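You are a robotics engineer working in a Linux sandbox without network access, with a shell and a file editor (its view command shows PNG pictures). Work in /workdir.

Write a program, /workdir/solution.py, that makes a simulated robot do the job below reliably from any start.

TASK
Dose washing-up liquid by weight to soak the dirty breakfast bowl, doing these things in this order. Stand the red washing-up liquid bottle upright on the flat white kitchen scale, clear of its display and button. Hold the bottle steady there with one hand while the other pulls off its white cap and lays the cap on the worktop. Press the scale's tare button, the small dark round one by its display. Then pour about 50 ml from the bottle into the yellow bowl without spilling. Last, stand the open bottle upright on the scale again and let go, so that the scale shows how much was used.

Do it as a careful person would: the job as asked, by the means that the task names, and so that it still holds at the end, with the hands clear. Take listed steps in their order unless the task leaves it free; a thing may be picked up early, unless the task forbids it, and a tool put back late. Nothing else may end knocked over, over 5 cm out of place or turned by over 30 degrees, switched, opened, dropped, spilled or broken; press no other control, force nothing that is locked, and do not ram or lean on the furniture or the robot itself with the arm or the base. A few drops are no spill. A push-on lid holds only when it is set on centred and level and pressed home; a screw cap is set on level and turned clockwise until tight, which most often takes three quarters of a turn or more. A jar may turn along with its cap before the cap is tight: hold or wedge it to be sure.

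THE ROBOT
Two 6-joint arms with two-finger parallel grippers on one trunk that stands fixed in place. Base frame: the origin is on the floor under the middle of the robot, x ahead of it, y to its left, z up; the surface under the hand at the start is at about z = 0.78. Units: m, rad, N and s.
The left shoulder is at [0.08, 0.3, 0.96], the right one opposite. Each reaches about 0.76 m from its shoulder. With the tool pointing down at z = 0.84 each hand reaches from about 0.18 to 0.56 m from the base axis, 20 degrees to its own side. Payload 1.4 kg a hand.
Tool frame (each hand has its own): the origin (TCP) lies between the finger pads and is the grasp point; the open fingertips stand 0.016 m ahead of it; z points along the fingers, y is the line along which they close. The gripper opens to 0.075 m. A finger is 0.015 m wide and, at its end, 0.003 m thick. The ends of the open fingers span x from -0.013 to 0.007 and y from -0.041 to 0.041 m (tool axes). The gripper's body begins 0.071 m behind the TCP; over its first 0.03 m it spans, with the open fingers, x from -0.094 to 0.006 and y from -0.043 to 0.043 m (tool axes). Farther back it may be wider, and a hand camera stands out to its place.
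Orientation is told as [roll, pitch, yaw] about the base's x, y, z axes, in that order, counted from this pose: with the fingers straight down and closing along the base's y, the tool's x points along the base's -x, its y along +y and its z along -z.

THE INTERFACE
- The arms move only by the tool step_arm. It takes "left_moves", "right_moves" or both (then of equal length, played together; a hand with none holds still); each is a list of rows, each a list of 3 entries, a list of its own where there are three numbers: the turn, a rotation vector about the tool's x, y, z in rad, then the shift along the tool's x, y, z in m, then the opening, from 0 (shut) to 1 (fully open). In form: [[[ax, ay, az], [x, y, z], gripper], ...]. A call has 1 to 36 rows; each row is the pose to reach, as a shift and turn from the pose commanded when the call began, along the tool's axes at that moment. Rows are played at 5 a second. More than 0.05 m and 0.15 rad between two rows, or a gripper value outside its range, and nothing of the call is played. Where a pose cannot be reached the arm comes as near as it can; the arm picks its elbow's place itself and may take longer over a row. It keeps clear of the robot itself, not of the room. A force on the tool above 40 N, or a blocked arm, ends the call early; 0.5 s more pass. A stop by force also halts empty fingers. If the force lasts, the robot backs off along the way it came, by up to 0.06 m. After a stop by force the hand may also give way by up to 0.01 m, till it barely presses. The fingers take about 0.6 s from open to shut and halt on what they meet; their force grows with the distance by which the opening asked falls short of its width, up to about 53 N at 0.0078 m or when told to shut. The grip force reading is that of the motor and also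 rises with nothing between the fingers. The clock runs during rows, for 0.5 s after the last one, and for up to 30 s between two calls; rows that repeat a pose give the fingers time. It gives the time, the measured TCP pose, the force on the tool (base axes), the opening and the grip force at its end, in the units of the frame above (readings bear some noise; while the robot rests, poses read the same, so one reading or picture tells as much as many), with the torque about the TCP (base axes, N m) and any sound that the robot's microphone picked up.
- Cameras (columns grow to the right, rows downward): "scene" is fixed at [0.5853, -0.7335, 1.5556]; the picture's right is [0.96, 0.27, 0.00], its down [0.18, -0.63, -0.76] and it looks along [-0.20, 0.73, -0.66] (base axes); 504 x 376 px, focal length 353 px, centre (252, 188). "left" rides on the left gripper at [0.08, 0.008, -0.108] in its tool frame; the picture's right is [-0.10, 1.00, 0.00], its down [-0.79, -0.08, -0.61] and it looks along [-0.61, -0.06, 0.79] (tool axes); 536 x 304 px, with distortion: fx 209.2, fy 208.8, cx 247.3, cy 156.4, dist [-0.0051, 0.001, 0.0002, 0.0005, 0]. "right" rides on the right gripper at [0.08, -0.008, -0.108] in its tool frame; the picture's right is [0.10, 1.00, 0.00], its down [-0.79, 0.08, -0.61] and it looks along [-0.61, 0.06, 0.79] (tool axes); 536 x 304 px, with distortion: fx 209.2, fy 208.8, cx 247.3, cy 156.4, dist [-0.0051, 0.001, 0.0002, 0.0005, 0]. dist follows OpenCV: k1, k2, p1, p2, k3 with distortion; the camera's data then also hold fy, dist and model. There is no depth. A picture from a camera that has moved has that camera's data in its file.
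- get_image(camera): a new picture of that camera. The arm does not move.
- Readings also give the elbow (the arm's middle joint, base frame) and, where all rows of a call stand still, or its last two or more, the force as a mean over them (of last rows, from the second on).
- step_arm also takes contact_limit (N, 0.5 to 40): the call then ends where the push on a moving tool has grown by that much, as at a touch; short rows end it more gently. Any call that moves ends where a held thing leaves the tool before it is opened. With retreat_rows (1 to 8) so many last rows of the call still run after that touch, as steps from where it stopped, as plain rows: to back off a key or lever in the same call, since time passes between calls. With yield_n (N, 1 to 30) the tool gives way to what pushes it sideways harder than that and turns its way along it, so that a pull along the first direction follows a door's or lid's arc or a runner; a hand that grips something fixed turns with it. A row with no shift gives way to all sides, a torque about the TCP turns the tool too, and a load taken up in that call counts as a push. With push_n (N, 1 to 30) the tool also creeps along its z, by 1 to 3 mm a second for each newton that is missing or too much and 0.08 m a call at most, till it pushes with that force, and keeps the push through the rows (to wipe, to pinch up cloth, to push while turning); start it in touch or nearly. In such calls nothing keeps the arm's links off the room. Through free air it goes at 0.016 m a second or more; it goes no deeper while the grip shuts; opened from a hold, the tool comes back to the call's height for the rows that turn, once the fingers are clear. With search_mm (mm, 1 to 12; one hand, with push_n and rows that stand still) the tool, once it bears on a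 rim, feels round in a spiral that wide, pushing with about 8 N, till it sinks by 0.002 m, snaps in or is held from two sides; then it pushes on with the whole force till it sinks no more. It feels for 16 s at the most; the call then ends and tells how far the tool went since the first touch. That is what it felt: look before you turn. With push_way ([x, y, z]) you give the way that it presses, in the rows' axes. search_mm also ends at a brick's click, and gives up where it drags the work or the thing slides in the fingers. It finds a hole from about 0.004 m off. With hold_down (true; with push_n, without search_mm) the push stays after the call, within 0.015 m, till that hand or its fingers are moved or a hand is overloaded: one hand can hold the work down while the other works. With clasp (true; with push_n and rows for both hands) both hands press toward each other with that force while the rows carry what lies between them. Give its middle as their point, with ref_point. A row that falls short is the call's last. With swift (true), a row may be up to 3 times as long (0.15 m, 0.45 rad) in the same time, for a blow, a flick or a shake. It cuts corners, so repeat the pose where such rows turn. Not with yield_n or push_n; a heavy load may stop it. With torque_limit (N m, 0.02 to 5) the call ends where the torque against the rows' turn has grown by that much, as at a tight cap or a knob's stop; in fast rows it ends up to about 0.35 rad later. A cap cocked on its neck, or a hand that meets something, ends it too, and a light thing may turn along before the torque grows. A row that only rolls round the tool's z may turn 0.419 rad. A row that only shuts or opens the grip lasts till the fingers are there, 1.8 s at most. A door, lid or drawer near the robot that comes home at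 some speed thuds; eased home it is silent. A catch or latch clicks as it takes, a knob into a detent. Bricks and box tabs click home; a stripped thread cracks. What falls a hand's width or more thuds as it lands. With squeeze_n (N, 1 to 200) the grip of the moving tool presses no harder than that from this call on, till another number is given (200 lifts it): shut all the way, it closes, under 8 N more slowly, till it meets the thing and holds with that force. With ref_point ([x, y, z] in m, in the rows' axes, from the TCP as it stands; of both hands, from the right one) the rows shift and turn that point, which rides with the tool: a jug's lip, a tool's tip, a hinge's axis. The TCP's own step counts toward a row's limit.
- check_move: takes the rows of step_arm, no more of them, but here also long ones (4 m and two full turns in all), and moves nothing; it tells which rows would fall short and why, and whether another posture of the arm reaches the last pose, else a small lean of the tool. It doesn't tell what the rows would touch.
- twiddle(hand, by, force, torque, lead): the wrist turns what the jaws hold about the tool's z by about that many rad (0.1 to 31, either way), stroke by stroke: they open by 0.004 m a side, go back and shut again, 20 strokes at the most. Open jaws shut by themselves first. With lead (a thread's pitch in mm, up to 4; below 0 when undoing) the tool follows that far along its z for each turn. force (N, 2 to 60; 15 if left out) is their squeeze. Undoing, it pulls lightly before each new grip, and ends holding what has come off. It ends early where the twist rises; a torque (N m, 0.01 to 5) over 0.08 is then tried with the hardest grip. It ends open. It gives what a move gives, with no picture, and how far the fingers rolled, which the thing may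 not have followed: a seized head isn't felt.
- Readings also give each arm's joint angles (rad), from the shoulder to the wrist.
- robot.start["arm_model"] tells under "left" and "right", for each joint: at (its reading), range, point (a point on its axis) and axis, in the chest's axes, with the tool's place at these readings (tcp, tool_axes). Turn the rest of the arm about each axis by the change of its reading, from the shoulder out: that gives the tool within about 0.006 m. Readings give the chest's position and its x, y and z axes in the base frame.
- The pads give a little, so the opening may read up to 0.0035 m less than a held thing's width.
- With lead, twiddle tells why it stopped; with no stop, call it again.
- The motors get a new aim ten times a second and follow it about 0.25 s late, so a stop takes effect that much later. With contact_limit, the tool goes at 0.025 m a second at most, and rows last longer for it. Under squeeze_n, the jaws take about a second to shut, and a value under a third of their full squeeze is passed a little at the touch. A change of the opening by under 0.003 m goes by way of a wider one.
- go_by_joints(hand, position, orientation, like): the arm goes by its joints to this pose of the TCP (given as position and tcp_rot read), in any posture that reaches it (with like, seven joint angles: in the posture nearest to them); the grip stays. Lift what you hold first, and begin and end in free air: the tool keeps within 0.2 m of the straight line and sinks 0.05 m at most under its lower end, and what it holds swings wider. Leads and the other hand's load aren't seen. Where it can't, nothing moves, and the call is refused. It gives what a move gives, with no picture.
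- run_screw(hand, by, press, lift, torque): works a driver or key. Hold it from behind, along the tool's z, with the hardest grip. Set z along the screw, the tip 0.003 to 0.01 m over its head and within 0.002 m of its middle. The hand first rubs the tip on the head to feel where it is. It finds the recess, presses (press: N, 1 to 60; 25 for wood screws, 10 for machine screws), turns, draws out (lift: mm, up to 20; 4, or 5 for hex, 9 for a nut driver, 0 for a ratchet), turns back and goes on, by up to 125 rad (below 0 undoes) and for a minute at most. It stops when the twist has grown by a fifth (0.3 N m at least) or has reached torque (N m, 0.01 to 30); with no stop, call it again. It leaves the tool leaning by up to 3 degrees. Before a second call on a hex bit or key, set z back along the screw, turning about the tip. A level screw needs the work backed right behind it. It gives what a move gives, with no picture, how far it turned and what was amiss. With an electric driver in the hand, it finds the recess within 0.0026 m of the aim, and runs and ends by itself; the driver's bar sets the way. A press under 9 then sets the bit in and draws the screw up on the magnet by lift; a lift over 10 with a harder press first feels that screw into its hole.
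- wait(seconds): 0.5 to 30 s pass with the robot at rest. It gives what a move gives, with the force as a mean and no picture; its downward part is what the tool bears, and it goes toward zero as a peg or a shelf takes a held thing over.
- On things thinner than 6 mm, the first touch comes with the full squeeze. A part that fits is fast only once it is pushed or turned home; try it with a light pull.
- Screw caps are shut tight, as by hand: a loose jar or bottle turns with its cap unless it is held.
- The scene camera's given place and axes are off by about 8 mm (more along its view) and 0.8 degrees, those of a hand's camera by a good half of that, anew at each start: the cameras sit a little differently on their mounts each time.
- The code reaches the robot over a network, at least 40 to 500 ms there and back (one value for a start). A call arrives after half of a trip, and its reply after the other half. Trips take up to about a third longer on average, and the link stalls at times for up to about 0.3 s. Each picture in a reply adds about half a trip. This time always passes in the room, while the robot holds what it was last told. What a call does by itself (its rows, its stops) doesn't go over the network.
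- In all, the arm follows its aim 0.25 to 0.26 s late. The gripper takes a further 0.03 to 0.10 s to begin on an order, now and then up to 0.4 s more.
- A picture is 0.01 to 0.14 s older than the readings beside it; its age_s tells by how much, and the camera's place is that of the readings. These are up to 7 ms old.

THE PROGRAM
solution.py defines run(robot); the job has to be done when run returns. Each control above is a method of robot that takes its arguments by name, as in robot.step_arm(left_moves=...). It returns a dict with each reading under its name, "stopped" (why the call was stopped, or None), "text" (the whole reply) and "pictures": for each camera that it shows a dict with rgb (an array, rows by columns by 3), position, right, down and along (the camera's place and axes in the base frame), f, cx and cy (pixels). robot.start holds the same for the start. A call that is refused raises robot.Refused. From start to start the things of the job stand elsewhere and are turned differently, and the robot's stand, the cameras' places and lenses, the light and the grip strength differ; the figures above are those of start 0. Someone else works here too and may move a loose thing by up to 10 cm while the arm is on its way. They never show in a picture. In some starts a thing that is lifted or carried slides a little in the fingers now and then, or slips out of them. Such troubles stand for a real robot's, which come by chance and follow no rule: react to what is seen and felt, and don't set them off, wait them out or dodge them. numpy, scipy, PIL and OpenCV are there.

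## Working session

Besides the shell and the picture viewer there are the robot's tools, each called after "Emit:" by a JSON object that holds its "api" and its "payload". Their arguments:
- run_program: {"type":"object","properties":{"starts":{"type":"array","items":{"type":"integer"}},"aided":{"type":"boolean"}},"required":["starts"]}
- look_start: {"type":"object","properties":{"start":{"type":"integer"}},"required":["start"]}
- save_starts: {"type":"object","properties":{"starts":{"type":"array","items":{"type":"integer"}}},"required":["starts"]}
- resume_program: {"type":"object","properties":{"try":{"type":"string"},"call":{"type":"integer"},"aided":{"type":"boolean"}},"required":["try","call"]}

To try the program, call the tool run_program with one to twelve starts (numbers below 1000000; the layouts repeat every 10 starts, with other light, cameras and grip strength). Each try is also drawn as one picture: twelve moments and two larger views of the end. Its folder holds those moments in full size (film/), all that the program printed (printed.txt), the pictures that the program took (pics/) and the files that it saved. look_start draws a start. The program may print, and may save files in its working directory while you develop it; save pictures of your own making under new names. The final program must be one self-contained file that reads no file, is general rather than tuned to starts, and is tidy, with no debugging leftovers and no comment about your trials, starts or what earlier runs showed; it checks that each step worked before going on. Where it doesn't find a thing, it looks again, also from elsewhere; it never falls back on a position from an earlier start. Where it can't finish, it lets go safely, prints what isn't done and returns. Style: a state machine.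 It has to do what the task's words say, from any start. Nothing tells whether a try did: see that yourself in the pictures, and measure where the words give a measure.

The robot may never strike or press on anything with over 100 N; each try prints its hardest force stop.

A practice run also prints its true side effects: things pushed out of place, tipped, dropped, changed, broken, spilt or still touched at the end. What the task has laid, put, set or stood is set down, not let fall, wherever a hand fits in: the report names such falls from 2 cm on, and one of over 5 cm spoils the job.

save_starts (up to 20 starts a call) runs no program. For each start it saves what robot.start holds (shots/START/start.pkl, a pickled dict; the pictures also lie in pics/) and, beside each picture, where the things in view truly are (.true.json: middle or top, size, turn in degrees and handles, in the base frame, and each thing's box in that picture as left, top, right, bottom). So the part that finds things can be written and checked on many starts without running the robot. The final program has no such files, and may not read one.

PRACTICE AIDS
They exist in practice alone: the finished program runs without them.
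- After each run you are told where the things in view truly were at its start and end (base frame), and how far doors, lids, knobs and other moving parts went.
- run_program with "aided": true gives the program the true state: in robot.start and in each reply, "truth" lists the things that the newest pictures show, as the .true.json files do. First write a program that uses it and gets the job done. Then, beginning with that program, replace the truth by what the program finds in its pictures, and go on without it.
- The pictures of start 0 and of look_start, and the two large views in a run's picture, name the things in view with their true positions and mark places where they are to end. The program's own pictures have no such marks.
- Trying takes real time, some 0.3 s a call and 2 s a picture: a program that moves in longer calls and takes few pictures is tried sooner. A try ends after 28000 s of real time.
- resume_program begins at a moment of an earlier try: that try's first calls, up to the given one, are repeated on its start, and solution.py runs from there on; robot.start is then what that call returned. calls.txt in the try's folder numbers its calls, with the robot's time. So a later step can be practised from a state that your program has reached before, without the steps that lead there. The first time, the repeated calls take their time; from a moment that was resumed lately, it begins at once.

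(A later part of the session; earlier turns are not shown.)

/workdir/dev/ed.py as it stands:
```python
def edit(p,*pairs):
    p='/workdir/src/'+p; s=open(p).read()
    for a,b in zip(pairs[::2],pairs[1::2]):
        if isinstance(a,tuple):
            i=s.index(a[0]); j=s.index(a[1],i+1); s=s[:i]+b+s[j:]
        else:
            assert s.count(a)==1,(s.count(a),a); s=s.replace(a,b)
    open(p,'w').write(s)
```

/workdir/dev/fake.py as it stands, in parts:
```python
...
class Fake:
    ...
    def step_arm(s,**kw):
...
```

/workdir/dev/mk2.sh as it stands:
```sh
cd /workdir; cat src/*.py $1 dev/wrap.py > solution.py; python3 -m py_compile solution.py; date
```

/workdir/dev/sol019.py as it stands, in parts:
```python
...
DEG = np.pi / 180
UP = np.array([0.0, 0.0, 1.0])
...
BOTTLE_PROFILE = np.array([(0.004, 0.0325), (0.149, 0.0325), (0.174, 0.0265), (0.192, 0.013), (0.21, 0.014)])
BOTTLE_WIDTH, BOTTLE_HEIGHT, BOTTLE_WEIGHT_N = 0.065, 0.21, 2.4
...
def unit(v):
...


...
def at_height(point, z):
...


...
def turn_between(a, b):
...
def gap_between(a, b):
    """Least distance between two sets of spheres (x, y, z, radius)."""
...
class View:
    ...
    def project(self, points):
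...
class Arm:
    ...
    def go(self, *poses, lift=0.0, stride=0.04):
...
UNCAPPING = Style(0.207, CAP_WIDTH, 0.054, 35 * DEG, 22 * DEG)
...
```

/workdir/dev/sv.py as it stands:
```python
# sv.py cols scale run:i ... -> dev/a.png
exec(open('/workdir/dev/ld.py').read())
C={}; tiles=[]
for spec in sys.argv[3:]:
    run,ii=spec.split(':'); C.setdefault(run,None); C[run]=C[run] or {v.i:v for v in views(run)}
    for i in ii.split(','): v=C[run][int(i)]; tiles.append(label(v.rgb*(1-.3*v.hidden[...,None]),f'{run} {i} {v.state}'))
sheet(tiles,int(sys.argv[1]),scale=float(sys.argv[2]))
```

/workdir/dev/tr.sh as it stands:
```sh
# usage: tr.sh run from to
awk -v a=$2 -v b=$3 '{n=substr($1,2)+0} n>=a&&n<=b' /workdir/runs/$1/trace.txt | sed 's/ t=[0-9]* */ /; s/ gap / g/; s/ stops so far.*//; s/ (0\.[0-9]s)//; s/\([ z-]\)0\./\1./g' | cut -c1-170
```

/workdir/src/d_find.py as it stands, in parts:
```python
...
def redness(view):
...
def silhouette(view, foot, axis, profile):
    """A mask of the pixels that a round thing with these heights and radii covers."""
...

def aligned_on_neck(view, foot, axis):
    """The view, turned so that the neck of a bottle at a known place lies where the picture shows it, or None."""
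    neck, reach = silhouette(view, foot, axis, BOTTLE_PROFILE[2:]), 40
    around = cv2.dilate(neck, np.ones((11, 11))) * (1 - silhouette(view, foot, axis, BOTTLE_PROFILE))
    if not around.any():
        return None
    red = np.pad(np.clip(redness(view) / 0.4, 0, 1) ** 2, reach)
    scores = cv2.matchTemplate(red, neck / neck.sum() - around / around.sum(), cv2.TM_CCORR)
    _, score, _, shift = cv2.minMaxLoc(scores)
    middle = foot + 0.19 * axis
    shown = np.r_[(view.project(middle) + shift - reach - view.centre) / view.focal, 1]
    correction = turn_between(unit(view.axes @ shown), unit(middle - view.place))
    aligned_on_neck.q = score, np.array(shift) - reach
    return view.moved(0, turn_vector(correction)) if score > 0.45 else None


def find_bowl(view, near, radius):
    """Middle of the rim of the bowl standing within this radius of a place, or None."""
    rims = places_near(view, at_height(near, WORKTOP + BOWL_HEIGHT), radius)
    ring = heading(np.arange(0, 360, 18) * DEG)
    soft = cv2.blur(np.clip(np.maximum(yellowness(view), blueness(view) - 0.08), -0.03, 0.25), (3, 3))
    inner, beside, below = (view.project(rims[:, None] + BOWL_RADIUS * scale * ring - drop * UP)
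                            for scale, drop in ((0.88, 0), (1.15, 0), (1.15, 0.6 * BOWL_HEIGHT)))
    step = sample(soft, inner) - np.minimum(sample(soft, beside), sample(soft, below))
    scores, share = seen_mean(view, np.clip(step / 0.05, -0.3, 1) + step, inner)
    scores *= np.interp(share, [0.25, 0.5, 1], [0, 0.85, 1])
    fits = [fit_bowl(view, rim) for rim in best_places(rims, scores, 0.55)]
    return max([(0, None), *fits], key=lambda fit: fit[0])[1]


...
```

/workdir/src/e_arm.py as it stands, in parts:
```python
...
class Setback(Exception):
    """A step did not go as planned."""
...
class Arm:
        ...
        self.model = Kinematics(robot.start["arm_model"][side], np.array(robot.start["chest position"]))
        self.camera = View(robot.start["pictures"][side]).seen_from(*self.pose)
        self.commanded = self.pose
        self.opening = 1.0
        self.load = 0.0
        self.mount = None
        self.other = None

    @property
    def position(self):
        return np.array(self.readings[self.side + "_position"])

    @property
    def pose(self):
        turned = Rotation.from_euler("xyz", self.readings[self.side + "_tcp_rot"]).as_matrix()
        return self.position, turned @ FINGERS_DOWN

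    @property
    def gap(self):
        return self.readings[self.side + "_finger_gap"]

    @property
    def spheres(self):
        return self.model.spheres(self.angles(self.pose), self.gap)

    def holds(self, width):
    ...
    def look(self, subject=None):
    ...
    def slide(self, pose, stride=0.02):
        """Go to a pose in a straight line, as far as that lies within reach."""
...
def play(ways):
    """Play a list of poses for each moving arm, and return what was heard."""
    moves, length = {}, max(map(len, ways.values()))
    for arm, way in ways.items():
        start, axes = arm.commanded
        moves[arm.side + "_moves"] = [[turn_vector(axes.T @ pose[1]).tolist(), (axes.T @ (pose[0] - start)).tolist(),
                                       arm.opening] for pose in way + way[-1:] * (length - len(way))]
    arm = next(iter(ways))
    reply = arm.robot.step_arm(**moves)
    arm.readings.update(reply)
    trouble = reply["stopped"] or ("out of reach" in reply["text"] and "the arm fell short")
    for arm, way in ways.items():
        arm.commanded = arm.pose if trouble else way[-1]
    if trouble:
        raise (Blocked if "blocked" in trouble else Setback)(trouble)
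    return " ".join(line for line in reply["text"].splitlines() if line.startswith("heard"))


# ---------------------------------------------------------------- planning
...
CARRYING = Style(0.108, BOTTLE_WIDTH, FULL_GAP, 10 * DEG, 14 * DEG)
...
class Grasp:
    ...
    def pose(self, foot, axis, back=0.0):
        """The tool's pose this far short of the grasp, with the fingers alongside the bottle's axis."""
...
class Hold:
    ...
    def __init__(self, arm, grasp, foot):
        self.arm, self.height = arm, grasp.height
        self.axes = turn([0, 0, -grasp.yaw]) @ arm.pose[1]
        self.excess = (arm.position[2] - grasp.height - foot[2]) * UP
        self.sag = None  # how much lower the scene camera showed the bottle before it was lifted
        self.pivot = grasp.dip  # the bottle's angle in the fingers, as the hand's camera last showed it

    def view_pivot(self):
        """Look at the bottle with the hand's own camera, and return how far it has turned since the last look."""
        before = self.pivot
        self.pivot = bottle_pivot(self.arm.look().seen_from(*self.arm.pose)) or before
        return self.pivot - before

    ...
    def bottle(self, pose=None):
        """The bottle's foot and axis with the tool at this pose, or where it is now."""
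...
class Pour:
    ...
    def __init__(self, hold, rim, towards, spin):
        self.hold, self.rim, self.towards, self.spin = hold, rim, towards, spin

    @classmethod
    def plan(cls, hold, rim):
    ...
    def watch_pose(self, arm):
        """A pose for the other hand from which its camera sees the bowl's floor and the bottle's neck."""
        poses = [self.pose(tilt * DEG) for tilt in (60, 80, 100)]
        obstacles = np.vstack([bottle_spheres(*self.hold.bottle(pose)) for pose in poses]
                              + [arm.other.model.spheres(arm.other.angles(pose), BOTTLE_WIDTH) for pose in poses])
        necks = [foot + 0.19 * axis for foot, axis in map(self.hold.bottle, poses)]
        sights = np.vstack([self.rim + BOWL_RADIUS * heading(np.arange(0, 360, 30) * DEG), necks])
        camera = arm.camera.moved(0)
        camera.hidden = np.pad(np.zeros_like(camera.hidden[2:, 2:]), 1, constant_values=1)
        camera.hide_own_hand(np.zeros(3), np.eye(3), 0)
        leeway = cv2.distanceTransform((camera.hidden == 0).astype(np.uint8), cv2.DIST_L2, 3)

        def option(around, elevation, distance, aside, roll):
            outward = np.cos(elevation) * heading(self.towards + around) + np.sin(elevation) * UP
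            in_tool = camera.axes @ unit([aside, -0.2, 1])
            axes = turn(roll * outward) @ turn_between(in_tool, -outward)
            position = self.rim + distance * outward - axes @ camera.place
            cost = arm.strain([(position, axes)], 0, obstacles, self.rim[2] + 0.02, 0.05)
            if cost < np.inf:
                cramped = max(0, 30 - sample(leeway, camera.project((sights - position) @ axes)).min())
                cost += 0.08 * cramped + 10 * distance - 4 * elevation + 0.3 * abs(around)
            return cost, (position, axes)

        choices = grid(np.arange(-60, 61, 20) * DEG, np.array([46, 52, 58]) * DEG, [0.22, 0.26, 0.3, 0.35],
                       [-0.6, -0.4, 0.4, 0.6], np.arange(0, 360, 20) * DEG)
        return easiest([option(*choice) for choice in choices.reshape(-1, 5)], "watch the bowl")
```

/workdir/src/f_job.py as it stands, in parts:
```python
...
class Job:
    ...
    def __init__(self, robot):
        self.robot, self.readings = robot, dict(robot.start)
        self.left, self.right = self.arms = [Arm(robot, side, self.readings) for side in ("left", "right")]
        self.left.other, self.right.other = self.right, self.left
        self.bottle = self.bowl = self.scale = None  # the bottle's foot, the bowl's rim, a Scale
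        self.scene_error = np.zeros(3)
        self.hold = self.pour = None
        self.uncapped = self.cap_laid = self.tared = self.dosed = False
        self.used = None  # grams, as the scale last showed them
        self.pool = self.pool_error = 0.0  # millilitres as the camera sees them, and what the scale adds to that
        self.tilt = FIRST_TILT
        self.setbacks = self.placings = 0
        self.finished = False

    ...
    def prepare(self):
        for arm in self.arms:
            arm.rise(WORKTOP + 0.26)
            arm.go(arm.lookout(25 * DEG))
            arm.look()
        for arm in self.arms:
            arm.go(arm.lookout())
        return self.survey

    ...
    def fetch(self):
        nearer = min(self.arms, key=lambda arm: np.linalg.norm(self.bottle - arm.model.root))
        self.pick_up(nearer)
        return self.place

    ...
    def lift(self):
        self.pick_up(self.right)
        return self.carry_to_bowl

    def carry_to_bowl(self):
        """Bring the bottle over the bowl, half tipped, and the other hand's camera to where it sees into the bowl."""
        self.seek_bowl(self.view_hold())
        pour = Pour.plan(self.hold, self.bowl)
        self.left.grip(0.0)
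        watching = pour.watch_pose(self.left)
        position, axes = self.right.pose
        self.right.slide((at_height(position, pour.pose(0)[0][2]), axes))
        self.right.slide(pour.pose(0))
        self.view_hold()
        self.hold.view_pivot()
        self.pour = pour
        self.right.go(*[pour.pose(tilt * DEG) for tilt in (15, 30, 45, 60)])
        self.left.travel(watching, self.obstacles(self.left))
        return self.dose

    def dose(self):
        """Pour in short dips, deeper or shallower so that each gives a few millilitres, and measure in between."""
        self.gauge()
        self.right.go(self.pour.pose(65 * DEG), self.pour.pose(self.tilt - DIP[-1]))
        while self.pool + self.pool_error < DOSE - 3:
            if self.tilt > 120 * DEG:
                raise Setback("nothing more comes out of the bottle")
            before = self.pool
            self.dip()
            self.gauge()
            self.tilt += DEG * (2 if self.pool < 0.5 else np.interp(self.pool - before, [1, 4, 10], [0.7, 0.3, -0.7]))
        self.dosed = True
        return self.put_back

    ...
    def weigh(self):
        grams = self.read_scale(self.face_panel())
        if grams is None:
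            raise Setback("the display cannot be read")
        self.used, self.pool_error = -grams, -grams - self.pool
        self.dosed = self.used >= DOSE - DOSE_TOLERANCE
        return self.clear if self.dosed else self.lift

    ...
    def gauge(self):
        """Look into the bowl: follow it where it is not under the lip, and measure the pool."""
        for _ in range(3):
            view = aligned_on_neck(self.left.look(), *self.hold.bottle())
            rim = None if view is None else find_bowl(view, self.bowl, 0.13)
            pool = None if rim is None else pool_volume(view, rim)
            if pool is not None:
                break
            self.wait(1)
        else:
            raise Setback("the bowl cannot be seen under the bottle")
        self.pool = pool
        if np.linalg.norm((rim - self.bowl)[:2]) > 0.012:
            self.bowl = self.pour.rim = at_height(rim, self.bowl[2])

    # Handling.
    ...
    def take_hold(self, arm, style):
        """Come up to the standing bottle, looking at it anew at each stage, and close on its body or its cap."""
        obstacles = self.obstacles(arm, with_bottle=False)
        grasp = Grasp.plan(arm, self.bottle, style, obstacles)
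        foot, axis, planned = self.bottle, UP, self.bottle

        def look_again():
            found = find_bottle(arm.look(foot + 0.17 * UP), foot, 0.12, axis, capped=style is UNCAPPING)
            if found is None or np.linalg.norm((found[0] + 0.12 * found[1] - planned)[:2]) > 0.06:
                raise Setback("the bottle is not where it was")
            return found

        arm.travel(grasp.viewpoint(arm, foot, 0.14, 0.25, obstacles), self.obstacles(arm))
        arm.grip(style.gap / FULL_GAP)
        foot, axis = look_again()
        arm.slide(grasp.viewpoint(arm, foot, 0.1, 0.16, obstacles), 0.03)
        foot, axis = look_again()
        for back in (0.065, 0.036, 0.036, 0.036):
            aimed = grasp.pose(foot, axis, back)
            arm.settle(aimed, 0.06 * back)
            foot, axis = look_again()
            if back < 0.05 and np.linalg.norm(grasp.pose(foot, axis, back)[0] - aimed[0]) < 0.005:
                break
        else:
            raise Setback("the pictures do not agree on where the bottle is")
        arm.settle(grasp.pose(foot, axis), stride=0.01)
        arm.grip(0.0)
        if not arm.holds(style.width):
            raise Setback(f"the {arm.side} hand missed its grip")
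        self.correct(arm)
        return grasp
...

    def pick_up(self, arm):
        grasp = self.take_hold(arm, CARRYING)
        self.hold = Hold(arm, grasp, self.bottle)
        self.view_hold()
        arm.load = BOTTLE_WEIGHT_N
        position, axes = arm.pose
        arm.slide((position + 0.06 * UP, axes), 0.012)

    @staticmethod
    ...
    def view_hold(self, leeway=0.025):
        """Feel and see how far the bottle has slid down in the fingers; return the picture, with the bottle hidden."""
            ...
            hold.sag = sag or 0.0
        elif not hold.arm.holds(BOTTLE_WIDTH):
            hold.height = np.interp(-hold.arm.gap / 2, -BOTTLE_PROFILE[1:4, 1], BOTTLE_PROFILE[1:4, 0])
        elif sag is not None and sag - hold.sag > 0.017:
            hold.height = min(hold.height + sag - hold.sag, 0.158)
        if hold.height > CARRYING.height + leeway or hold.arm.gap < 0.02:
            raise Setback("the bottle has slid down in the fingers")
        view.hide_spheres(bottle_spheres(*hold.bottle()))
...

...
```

```bash
cd /workdir; sh dev/tr.sh 019_start48 116 158 | grep -v "pool_vol\|find_bowl\|aligned" | cut -c1-110; python3 dev/sv.py 3 1 019_start48:126,133,151 
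```

```text
#116 bottle_sag .005 
#117 r 6r .589 .094 .980 cmd 5 4 44 g64.6 | B .594 .090 .947 1d z.841 
#117 == CARRY_TO_BOWL | B .594 .090 .947 1d z.841
#118 bottle_sag .007 
#119 l 1r .190 .145 1.079 cmd -2 2 1 g0.0 | B .594 .090 .947 1d z.841 
#120 r 3r .590 .095 1.009 cmd 4 2 45 g64.6 | B .595 .091 .976 2d z.869 
#121 r 16r .436 -.172 1.025 cmd 2 0 17 g63.1 | B .441 -.175 .997 3d z.89 
#122 bottle_sag -.0 
#123 bottle_pivot 16.5 q .8618 .7996
#124 r 12r .441 -.255 .994 cmd 8 1 13 g63.2 | B .439 -.268 .976 56d z.887 
#125 l 20r .477 -.098 1.035 cmd 1 1 -4 g0.0 | B .439 -.268 .976 56d z.887 
#125 == DOSE | B .439 -.268 .976 56d z.887
#127 r 2r .443 -.259 .963 cmd 7 -1 12 g63.2 | B .441 -.274 .948 69d z.876 
#127 DIP 80.0
#128 r 8r .440 -.259 .953 cmd 9 -1 22 g63.1 | B .438 -.272 .938 70d z.868 
#129 DIP 82.0
#130 r 8r .440 -.260 .948 cmd 10 -2 22 g63.1 | B .438 -.272 .934 72d z.867 
#131 DIP 84.0
#132 r 8r .440 -.261 .942 cmd 10 -1 23 g63.1 | B .438 -.273 .928 74d z.865 
#133 DIP 86.0
#134 r 8r .442 -.260 .941 cmd 7 -2 18 g63.1 | B .441 -.272 .928 76d z.868 
#135 DIP 88.0
#136 r 8r .443 -.260 .944 cmd 6 -3 11 g63.1 | B .442 -.272 .931 77d z.873 
#137 DIP 90.0
#138 r 8r .443 -.260 .945 cmd 6 -2 13 g63.1 | B .442 -.273 .934 78d z.876 
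#139 DIP 92.0
#140 r 8r .453 -.255 .948 cmd 7 -3 13 g63.0 | B .451 -.267 .937 78d z.88 
#141 DIP 94.0
#142 r 8r .454 -.255 .953 cmd 5 -3 12 g63.0 | B .452 -.267 .943 80d z.889 
#145 DIP 96.0
#146 r 8r .454 -.256 .956 cmd 5 -2 13 g63.0 | B .453 -.268 .946 82d z.896 
#152 SETBACK the bowl cannot be seen under the bottle
#152 == RECOVER | B .453 -.268 .946 82d z.896 C .420 .052 .789 0d
#153 r 5r .452 -.247 .984 cmd 9 -2 23 g63.0 | B .448 -.259 .966 54d z.874 C .420 .052 .789 0d 
#154 l 17r .191 .146 1.082 cmd -2 1 -2 g0.0 | B .448 -.259 .967 54d z.874 C .420 .052 .789 0d 
#155 r 12r .445 -.169 1.027 cmd 4 3 15 g63.0 | B .448 -.174 1.000 9d z.889 C .420 .052 .789 0d 
#156 bottle_pivot 21.5 q .8575 .7896
#157 r 16r .591 .091 1.034 cmd 3 7 23 g63.0 | B .593 .081 1.004 4d z.896 C .420 .052 .789 0d 
#158 bottle_sag .005 
```

View /workdir/dev/a.png

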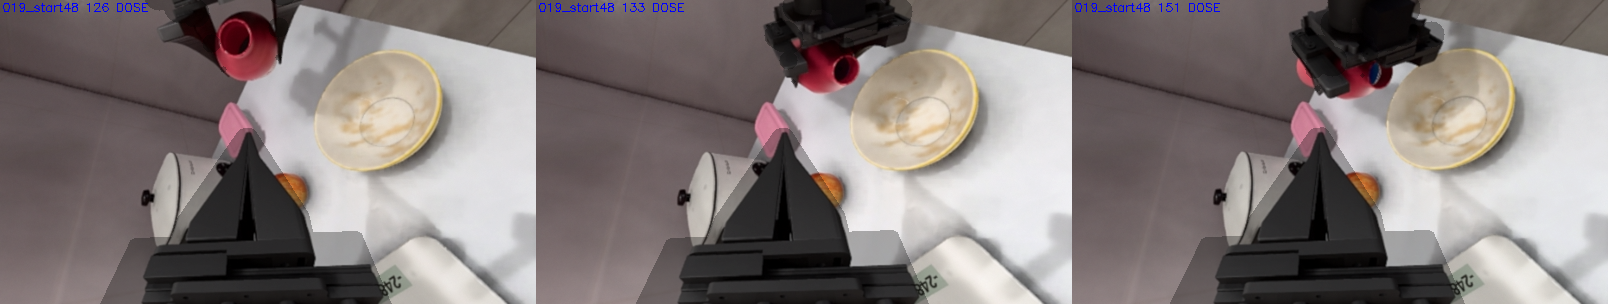

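```bash
cd /workdir; python3 - <<'E'
exec(open('/workdir/dev/ed.py').read())
edit('d_find.py',
('def aligned_on_neck(','def find_bowl('),
'''def axes_by_neck(view, foot, axis, reach):
    """The camera's axes that put the neck of a bottle at a known place where the picture shows it, or None."""
    neck = silhouette(view, foot, axis, BOTTLE_PROFILE[2:])
    around = cv2.dilate(neck, np.ones((11, 11))) * (1 - silhouette(view, foot, axis, BOTTLE_PROFILE))
    if not around.any():
        return None
    red = np.pad(np.clip(redness(view) / 0.4, 0, 1) ** 2, reach)
    scores = cv2.matchTemplate(red, neck / neck.sum() - around / around.sum(), cv2.TM_CCORR)
    _, score, _, shift = cv2.minMaxLoc(scores)
    middle = foot + 0.19 * axis
    shown = np.r_[(view.project(middle) + shift - reach - view.centre) / view.focal, 1]
    axes_by_neck.q = score, np.array(shift) - reach
    return turn_between(unit(view.axes @ shown), unit(middle - view.place)) @ view.axes if score > 0.35 else None


''')
edit('e_arm.py',
'''    arm = next(iter(ways))
    reply = arm.robot.step_arm(**moves)
''','''    gaps, arm = {arm: arm.gap for arm in ways if arm.load}, next(iter(ways))
    reply = arm.robot.step_arm(**moves)
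''',
'''        raise (Blocked if "blocked" in trouble else Setback)(trouble)
''','''        raise (Blocked if "blocked" in trouble else Setback)(trouble)
    if any(arm.gap < gap - 0.004 for arm, gap in gaps.items()):
        raise Setback("the load has slid down in the fingers")
''',
'''        self.arm, self.height = arm, grasp.height
''','''        self.arm, self.seen_height = arm, grasp.height
''',
'''    def view_pivot(self):
''','''    @property
    def height(self):
        """How far above the bottle's foot the fingers are.  On its shoulder, their gap tells."""
        if self.arm.holds(BOTTLE_WIDTH):
            return self.seen_height
        return np.interp(-self.arm.gap / 2, -BOTTLE_PROFILE[1:4, 1], BOTTLE_PROFILE[1:4, 0])

    def view_pivot(self):
''',
'''        self.hold, self.rim, self.towards, self.spin = hold, rim, towards, spin
''','''        self.hold, self.rim, self.towards, self.spin = hold, rim, towards, spin
        self.camera_axes = None  # those of the watching camera, as the bottle's neck last showed them
''',
'''4 * elevation + 0.3 * abs(around)''','''4 * elevation + abs(around) ** 3''',
'''"watch the bowl")
''','''"watch the bowl")

    def watch(self, arm):
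        """A picture from the other hand, aligned on the bottle's neck; None until the neck has been seen."""
        view, first = arm.look(), self.camera_axes is None
        view.axes = view.axes if first else self.camera_axes
        axes = axes_by_neck(view, *self.hold.bottle(), 40 if first else 16)
        if axes is not None:
            view.axes = self.camera_axes = axes
        return None if self.camera_axes is None else view
''')
edit('f_job.py',
'''            view = aligned_on_neck(self.left.look(), *self.hold.bottle())
''','''            view = self.pour.watch(self.left)
''',
'''        self.pool = pool
        if np.linalg.norm((rim - self.bowl)[:2]) > 0.012:
            self.bowl = self.pour.rim = at_height(rim, self.bowl[2])
''','''        self.pool, astray = pool, np.linalg.norm((rim - self.bowl)[:2])
        if astray > 0.055:
            raise Setback("the bowl is not where it was")
        if astray > 0.012:
            self.bowl = self.pour.rim = at_height(rim, self.bowl[2])
''',
'''        elif not hold.arm.holds(BOTTLE_WIDTH):
            hold.height = np.interp(-hold.arm.gap / 2, -BOTTLE_PROFILE[1:4, 1], BOTTLE_PROFILE[1:4, 0])
        elif sag is not None and sag - hold.sag > 0.017:
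            hold.height = min(hold.height + sag - hold.sag, 0.158)
        if hold.height > CARRYING.height + leeway or hold.arm.gap < 0.02:
''','''        elif sag is not None and sag - hold.sag > 0.017:
            hold.seen_height = min(hold.height + sag - hold.sag, 0.158)
        if hold.height > CARRYING.height + leeway or hold.arm.gap < 0.02:
''',
'''        self.pick_up(nearer)
''','''        self.pick_up(nearer, self.bottle[2] + 0.06)
''',
'''        self.pick_up(self.right)
''','''        self.pick_up(self.right, self.bowl[2] + 0.04)
''',
'''        position, axes = self.right.pose
        self.right.slide((at_height(position, pour.pose(0)[0][2]), axes))
''','',
'''    def pick_up(self, arm):
''','''    def pick_up(self, arm, height):
''',
'''        arm.slide((position + 0.06 * UP, axes), 0.012)
''','''        arm.slide((position + (height - self.bottle[2]) * UP, axes), 0.012)
''')
E
sed -i "s/aligned_on_neck/axes_by_neck/" dev/trace.py; cat dev/fake.py; sh dev/tr.sh 019_start52 62 80 | cut -c1-130;  sh dev/tr.sh 019_start55 128 300 | grep "DIP\|pool_vol\|==\|read_disp\|pivot" | cut -c1-70 | tr '\n' ';'
```

```text
exec(open('/workdir/dev/ld.py').read())
import io,contextlib,traceback
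class Fake:
    class Refused(Exception): pass
    def __init__(s,k,rng,amp):
        s.start=pickle.load(open(f'/workdir/shots/{k}/start.pkl','rb')); T=truth(k); s.cmd={h:hpose(s.start,h) for h in KIN}; s.pose=dict(s.cmd); s.gap={h:.075 for h in KIN}
        s.scale=Scale(T['scale']+[0,-.086,.009],np.eye(3)); s.apple=T['scale']+[.04,-.28,.024]
        def mv(p,r):
            while True:
                q=p+amp*heading(rng.uniform(0,7))
                if q[0]>T['scale'][0]-.27+r*.7 and np.linalg.norm(np.maximum(0,np.abs(q-T['scale'])[:2]-SCALE_HALF))>r and np.linalg.norm((q-s.apple)[:2])>r+.04 or not amp: return q
        s.foot=mv(at_height(T['bottle'],.78),.04); s.rim=mv(at_height(T['bowl'],.848),.075); s.held=None; s.cap=True; s.pool=0; s.t=0; s.calls=0; s.pics=0; s.room={}; s.pivots=[8*DEG]; s.slips=[.04] if len(sys.argv)>3 else []
    def note(s,k,v): s.room[k]=min(s.room.get(k,(9,)),(round(float(v),3),s.state()))
    def state(s): return [f.name for f in traceback.extract_stack() if 'f_job' in f.filename][1]
    def rep(s,text=''):
        d={'stopped':None,'text':text}
        for h in KIN: d[h+'_position']=s.pose[h][0]; d[h+'_tcp_rot']=Rotation.from_matrix(s.pose[h][1]@FINGERS_DOWN).as_euler('xyz'); d[h+'_finger_gap']=s.gap[h]
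        return d
    def wait(s,seconds): s.t+=seconds; return s.rep()
    def get_image(s,camera): s.pics+=1; return {'pictures':s.start['pictures']}
    def step_arm(s,**kw):
        text=''; s.calls+=1; s.t+=.8+.2*len(next(iter(kw.values())))
        for h in KIN:
            rows=kw.get(h+'_moves'); K=KIN[h]
            if not rows: continue
            assert len(rows)<=36; p0,R0=s.cmd[h]
            for a,d,g in rows:
                c=p0+R0@d,R0@turn(a); assert np.linalg.norm(c[0]-s.cmd[h][0])<.05 and np.linalg.norm(turn_vector(c[1].T@s.cmd[h][1]))<.15
                s.cmd[h]=c; q=K.solve(*c); s.note('margin',K.margin(q)); assert K.margin(q)>0
                p,R=c
                if g>0 and s.held and s.held[0]==h: s.note('lean',-np.arccos(min(1,(s.pose[h][1]@s.held[2])[2]))/DEG)
                if g>0: s.gap[h]=g*.075; s.held=None if s.held and s.held[0]==h else s.held
                elif s.gap[h] in(.075,) or abs(s.gap[h]-.054)<.002:
                    near=np.linalg.norm((p-s.foot)[:2])<.01; s.gap[h]=0 if not near else .033 if p[2]-s.foot[2]>.18 else .0646
                    if s.gap[h]==.0646: s.held=h,R.T@(s.foot-p),R.T@UP
                if s.held and s.held[0]==h and s.state() in('uncap','release','steady'): p,R=s.pose[h]
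                elif s.held and s.held[0]==h:
                    p,R=K.pose(K.preload(q,-2.4)); f=p+R@s.held[1]; fl=.798 if (np.abs(s.scale.offset(f,SCALE_MIDDLE))<SCALE_HALF).all() else .78
                    if s.slips and f[2]>fl+.045 and s.state() in('fetch','lift'): d=s.slips.pop(); s.held=h,s.held[1]-d*s.held[2],s.held[2]; f=p+R@s.held[1]
                    if s.pivots and s.pool>45: Q=turn([0,-s.pivots.pop(),0]); s.held=h,Q@s.held[1],Q@s.held[2]; f=p+R@s.held[1]
                    p=p+max(0,fl-f[2])*UP; s.foot=p+R@s.held[1]; ax=R@s.held[2]; s.pool+=max(0,np.arccos(min(1,ax[2]))/DEG-90-s.pool/21)
                    s.note('bottle-bowl',gap_between(bottle_spheres(s.foot,ax),bowl_spheres(s.rim)))
                elif s.gap[h]==.033 and s.cap:
                    if p[2]-s.foot[2]>.27: s.cap=False; text='heard: pop'
                    else: p,R=s.pose[h]
                elif s.gap[h]==.033: p=at_height(p,max(p[2],.8))
                elif s.gap[h]==0 and (p+R@FINGERTIP)[2]<.8: p=at_height(p,.8-(R@FINGERTIP)[2]); text='heard: click'
                s.pose[h]=p,R; S={k:KIN[k].spheres(KIN[k].solve(*s.pose[k]),s.gap[k]) for k in KIN}
                s.note('arms',gap_between(S['left'],S['right'])); s.note('bowl',gap_between(S[h],bowl_spheres(s.rim))); s.note('apple',gap_between(S[h],np.r_[s.apple,.04][None]))
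                if not s.held and np.linalg.norm((p-s.foot)[:2])>.07: s.note('bottle',gap_between(S[h],bottle_spheres(s.foot)))
        return s.rep(text)
find_bottle=lambda *a,**k:(F.foot.copy(),UP); find_bowl=lambda *a,**k:F.rim.copy(); find_scale=fit_panel=lambda *a,**k:F.scale
bottle_pivot=lambda v:np.arctan2(-F.held[2][2],-F.held[2][0])
bottle_sag=lambda v,f,a,capped:(f-F.foot)@a
read_display=lambda *a:-round(F.pool); aligned_on_neck=lambda v,*a:v; pool_volume=lambda *a:F.pool; fit_mount=lambda v:np.zeros(6)
_gp=Grasp.plan.__func__
def gp(c,arm,foot,st,o):
    g=_gp(c,arm,foot,st,o); print(f'{arm.side[0]}{g.yaw/DEG:.0f}/{g.dip/DEG:.0f}',end=' '); return g
Grasp.plan=classmethod(gp)
amp=float(sys.argv[1]); rng=np.random.default_rng(int(sys.argv[2]))
for k in range(10):
    F=Fake(k,rng,amp); t=time.time(); print('--',k,F.foot[:2],F.rim[:2]); o=io.StringIO()
    with contextlib.redirect_stdout(o): Job(F).run()
    L=o.getvalue().splitlines(); print('  ',' | '.join(list(dict.fromkeys(L))[:4])[:260]); print('  ',round(F.t),F.calls,F.pics,round(time.time()-t),' '.join(f'{k}={v[0]}@{v[1]}' for k,v in F.room.items()))
#62 l 12r .564 .150 1.050 cmd 2 -2 -2 g75.1 | B .611 .009 .903 0d z.798 
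#63 find_bottle .609 .009 .910 lean -.6 -.6 q .8182 .8052
#64 l 4r .584 .109 .975 cmd -4 -4 -10 g75.1 | B .611 .009 .903 0d z.798 
#65 find_bottle .608 .013 .906 lean -.8 .0 q .8785 .8378
#66 l 7r .588 .074 .888 cmd -3 -3 -9 g75.1 | B .611 .009 .903 0d z.798 
#67 find_bottle .609 .011 .907 lean -.8 -1.4 q .7533 .9910
#68 l 3r .595 .045 .885 cmd 1 -2 -4 g75.1 | B .611 .009 .903 0d z.798 
#69 l 1r .599 .045 .888 cmd -0 -2 -1 g75.1 | B .611 .009 .903 0d z.798 
#70 l 1r .599 .045 .888 cmd -0 -2 1 g75.1 | B .611 .009 .903 0d z.798 
#71 find_bottle .610 .013 .913 lean -1.0 -2.2 q .6727 .9681
#72 l 1r .599 .047 .889 cmd 0 -1 7 g75.1 | B .611 .009 .903 0d z.798 
#73 l 1r .599 .047 .892 cmd 1 -0 11 g75.1 | B .611 .009 .903 0d z.798 
#74 l 1r .600 .047 .896 cmd 1 0 11 g75.1 | B .611 .009 .903 0d z.798 
#75 find_bottle .612 .014 .908 lean -1.1 -.4 q .7786 .9397
#76 l 1r .602 .048 .898 cmd 0 0 4 g75.1 | B .611 .009 .903 0d z.798 
#77 l 1r .602 .049 .899 cmd -0 0 -5 g75.1 | B .611 .009 .903 0d z.798 
#78 l 1r .603 .048 .893 cmd -2 1 -6 g75.1 | B .611 .009 .903 0d z.798 
#79 find_bottle .612 .017 .901 lean -1.7 2.4 q .7826 .9401
#79 SETBACK the pictures do not agree on where the bottle is
#79 == RECOVER | B .611 .009 .903 0d z.798 C .611 .009 1.003 0d
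#80 l 1r .603 .048 .893 cmd 0 0 -0 g75.1 | B .611 .009 .903 0d z.798 C .611 .009 1.003 0d 
#130 bottle_pivot 13.0 q .7863 .7321;#132 == DOSE | B .442 -.338 .976 58d z.882;#133 pool_volume .0 ;#134 DIP 80.0;#136 pool_volume .0 ;#136 DIP 82.0;#139 pool_volume .0 ;#139 DIP 84.0;#141 pool_volume .0 ;#141 DIP 86.0;#143 pool_volume .0 ;#143 DIP 88.0;#145 pool_volume .0 ;#145 DIP 90.0;#147 pool_volume .0 ;#147 DIP 92.0;#149 pool_volume .0 ;#149 DIP 94.0;#151 pool_volume 3.7 q .0135 3.7000 0 74 107 121;#151 DIP 94.33;#153 pool_volume 6.7 q .0213 6.7000 3.6000 59 101 123;#153 DIP 94.78;#155 pool_volume 9.6 q .0273 9.6000 7.1000 48 94 119;#155 DIP 95.22;#157 pool_volume 12.6 q .0332 12.6000 12.2000 34 86 115;#157 DIP 95.65;#159 pool_volume 20.3 q .0341 13.5000 20.3000 18 79 117;#159 DIP 95.33;#161 pool_volume 25.6 q .0346 14.9000 25.6000 8 72 115;#161 DIP 95.43;#164 pool_volume 29.5 q .0349 15.7000 29.5000 4 63 107;#164 DIP 95.73;#167 pool_volume 29.0 q .0349 15.7000 29 4 64 108;#167 DIP 96.43;#170 pool_volume 31.6 q .0367 21.4000 31.6000 3 62 109;#170 DIP 96.91;#173 pool_volume 34.0 q .0376 24.3000 34 2 55 98;#173 DIP 97.42;#176 pool_volume 37.8 q .0382 26.1000 37.8000 1 55 104;#176 DIP 97.76;#179 pool_volume 42.9 q .0381 25.9000 42.9000 1 50 102;#179 DIP 97.86;#182 pool_volume 44.4 q .0387 27.9000 44.4000 1 53 110;#182 DIP 98.5;#185 pool_volume 49.1 q .0413 36.1000 49.1000 1 44 97;#185 == PUT_BACK | B .507 -.372 .931 88d z.882;#189 bottle_pivot 15.5 q .7903 .7641;#189 == PLACE | B .511 -.304 1.026 4d z.918;#206 == SURVEY | B .646 -.016 .903 0d z.798;#207 == WEIGH | B .646 -.016 .903 0d z.798;#213 read_display -43 q .8070 -45 .8270 -48 .8600 -43;#215 read_display -43 q .8100 -45 .8280 -48 .8610 -43;#215 == LIFT | B .646 -.016 .903 0d z.798;#231 == CARRY_TO_BOWL | B .647 -.017 .951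 1d z.845;#236 bottle_pivot 11.0 q .7889 .7130;#238 == DOSE | B .527 -.361 .983 58d z.888;#239 pool_volume 46.3 q .0406 33.7000 46.3000 2 58 123;#240 DIP 92.19;#243 pool_volume 46.2 q .0425 40 46.2000 2 43 92;#243 DIP 92.89;#247 pool_volume 46.0 q .0421 38.6000 46 2 49 103;#247 DIP 93.59;#250 pool_volume 46.1 q .0422 38.9000 46.1000 2 46 98;#250 DIP 94.29;#253 pool_volume 44.6 q .0422 38.9000 44.6000 2 53 111;#253 DIP 94.99;#256 pool_volume 46.6 q .0419 38.2000 46.6000 2 49 105;#256 DIP 95.55;#259 pool_volume 46.0 q .0419 38 46 2 51 108;#259 DIP 96.25;#262 pool_volume 48.4 q .0420 38.3000 48.4000 2 45 98;#262 DIP 96.76;#265 pool_volume 49.2 q .0420 38.3000 49.2000 2 45 100;#265 DIP 97.46;#268 pool_volume 49.7 q .0420 38.3000 49.7000 2 47 104;#268 DIP 98.16;#271 pool_volume 59.8 q .0449 49.3000 59.8000 1 39 99;#271 == PUT_BACK | B .509 -.378 .933 89d z.886;#275 bottle_pivot 14.0 q .7969 .7640;#275 == PLACE | B .515 -.313 1.027 5d z.918;#292 == SURVEY | B .647 -.017 .903 0d z.798;#293 == WEIGH | B .647 -.017 .903 0d z.798;#299 read_display -57 q .8080 -87 .8330 -67 .8610 -57;
```

```bash
cd /workdir; python3 - <<'E'
exec(open('/workdir/dev/ed.py').read())
edit('f_job.py',
'''        self.gauge()
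        self.right.go(self.pour.pose(65 * DEG)''','''        self.gauge()
        if self.used is not None:
            self.pool_error, self.used = self.used - self.pool, None
        self.right.go(self.pour.pose(65 * DEG)''',
'''        self.used, self.pool_error = -grams, -grams - self.pool
''','''        self.used = -grams
''',
'''self.used = None  # grams, as the scale last showed them''','''self.used = None  # grams, where the scale has shown them since the last pour''',
'''        for arm in self.arms:
            if gap_between(np.r_[arm.position''','''        for arm in self.arms:
            arm.load = 0.0
            if gap_between(np.r_[arm.position''',
'''        foot, axis, planned = self.bottle, UP, self.bottle
''','''        foot, axis, planned, by_cap = self.bottle, UP, self.bottle, style is UNCAPPING
''',
'''axis, capped=style is UNCAPPING)''','''axis, capped=by_cap)''',
'''            if back < 0.05 and np.linalg.norm(grasp.pose(foot, axis, back)[0] - aimed[0]) < 0.005:
''','''            miss = (grasp.pose(foot, axis, back)[0] - aimed[0]) * [1, 1, 1 if by_cap else 0.4]
            if back < 0.05 and np.linalg.norm(miss) < 0.005:
''')
E
sed -i 's/^bottle_sag=.*/bottle_shift=lambda v,f,a,capped:np.array([(f-F.foot)@a,0])/; s/aligned_on_neck=lambda v,\*a:v/axes_by_neck=lambda v,*a:v.axes/' dev/fake.py
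python3 dev/fake.py 0 1 slip 2>&1 | cut -c1-220
```

```text
-- 0 [0.498 0.271] [ 0.514 -0.326]
   l-24/14 Setback in place: the bottle has slid down in the fingers | l-35/14 l-74/14 r62/22 r37/14 Done: the scale shows that 47 g were used.
   283 141 68 4 margin=0.052@carry_to_bowl arms=0.015@uncap bowl=0.035@dose apple=0.067@tare bottle=0.028@place bottle-bowl=0.029@dose lean=-9.114@place
-- 1 [0.398 0.266] [ 0.335 -0.252]
   l-41/14 Setback in place: the bottle has slid down in the fingers | l-47/14 l-79/14 r72/22 r32/14 Done: the scale shows that 48 g were used.
   291 145 69 4 margin=0.052@prepare arms=0.022@uncap bowl=0.033@prepare apple=0.066@tare bottle=0.015@prepare bottle-bowl=0.027@dose lean=-8.852@place
-- 2 [0.436 0.319] [ 0.487 -0.276]
   l-32/14 Setback in place: the bottle has slid down in the fingers | l-33/14 l-73/14 r73/22 r43/14 Done: the scale shows that 47 g were used.
   286 142 68 4 margin=0.052@prepare arms=0.019@uncap bowl=0.035@dose apple=0.063@tare bottle=0.025@recover bottle-bowl=0.028@dose lean=-9.016@place
-- 3 [0.45  0.284] [ 0.424 -0.259]
   l-32/14 Setback in place: the bottle has slid down in the fingers | l-38/14 l-75/14 r76/22 r46/14 Done: the scale shows that 49 g were used.
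   285 144 69 4 margin=0.054@prepare arms=0.022@uncap bowl=0.035@dose apple=0.061@tare bottle=0.028@place bottle-bowl=0.028@dose lean=-8.807@place
-- 4 [0.476 0.284] [ 0.436 -0.183]
   l-27/14 Setback in place: the bottle has slid down in the fingers | l-38/14 l-71/14 r66/16 r26/14 Done: the scale shows that 48 g were used.
   282 140 68 4 margin=0.051@prepare arms=0.016@uncap bowl=0.027@lay_cap apple=0.064@tare bottle=0.024@place bottle-bowl=0.027@dose lean=-9.386@place
-- 5 [0.485 0.211] [ 0.54  -0.287]
   l-32/14 Setback in place: the bottle has slid down in the fingers | l-43/14 l-74/14 r62/22 r37/14 Done: the scale shows that 47 g were used.
   281 141 68 4 margin=0.063@prepare arms=0.015@uncap bowl=0.036@dose apple=0.067@tare bottle=0.028@place bottle-bowl=0.028@dose lean=-9.114@place
-- 6 [0.471 0.287] [ 0.448 -0.214]
   l-27/14 Setback in place: the bottle has slid down in the fingers | l-38/14 l-75/14 r76/22 r46/14 Done: the scale shows that 49 g were used.
   284 144 69 4 margin=0.06@prepare arms=0.022@uncap bowl=0.025@tare apple=0.061@tare bottle=0.031@place bottle-bowl=0.027@dose lean=-8.881@place
-- 7 [0.403 0.222] [ 0.482 -0.293]
   l-48/14 Setback in place: the bottle has slid down in the fingers | l-54/14 l-73/14 r73/22 r43/14 Done: the scale shows that 47 g were used.
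   285 142 68 4 margin=0.051@prepare arms=0.019@uncap bowl=0.036@dose apple=0.063@tare bottle=0.026@recover bottle-bowl=0.028@dose lean=-9.018@place
-- 8 [0.444 0.301] [ 0.436 -0.174]
   l-30/14 Setback in place: the bottle has slid down in the fingers | l-36/14 l-68/14 r72/19 r37/14 Done: the scale shows that 48 g were used.
   285 142 69 4 margin=0.055@prepare arms=0.017@uncap bowl=0.035@dose apple=0.059@tare bottle=0.03@place bottle-bowl=0.027@dose lean=-9.317@place
-- 9 [0.558 0.229] [ 0.488 -0.33 ]
   l-18/14 Setback in place: the bottle has slid down in the fingers | l-18/14 l-74/14 r63/22 r38/14 Done: the scale shows that 47 g were used.
   282 141 68 4 margin=0.051@prepare arms=0.015@uncap bowl=0.035@dose apple=0.067@tare bottle=0.025@place bottle-bowl=0.028@dose lean=-9.117@place
```

```bash
cd /workdir; sh dev/mk2.sh dev/trace.py; cp solution.py dev/sol020.py; grep -c "fault injection" solution.py
```

```text
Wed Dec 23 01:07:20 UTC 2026
0
```

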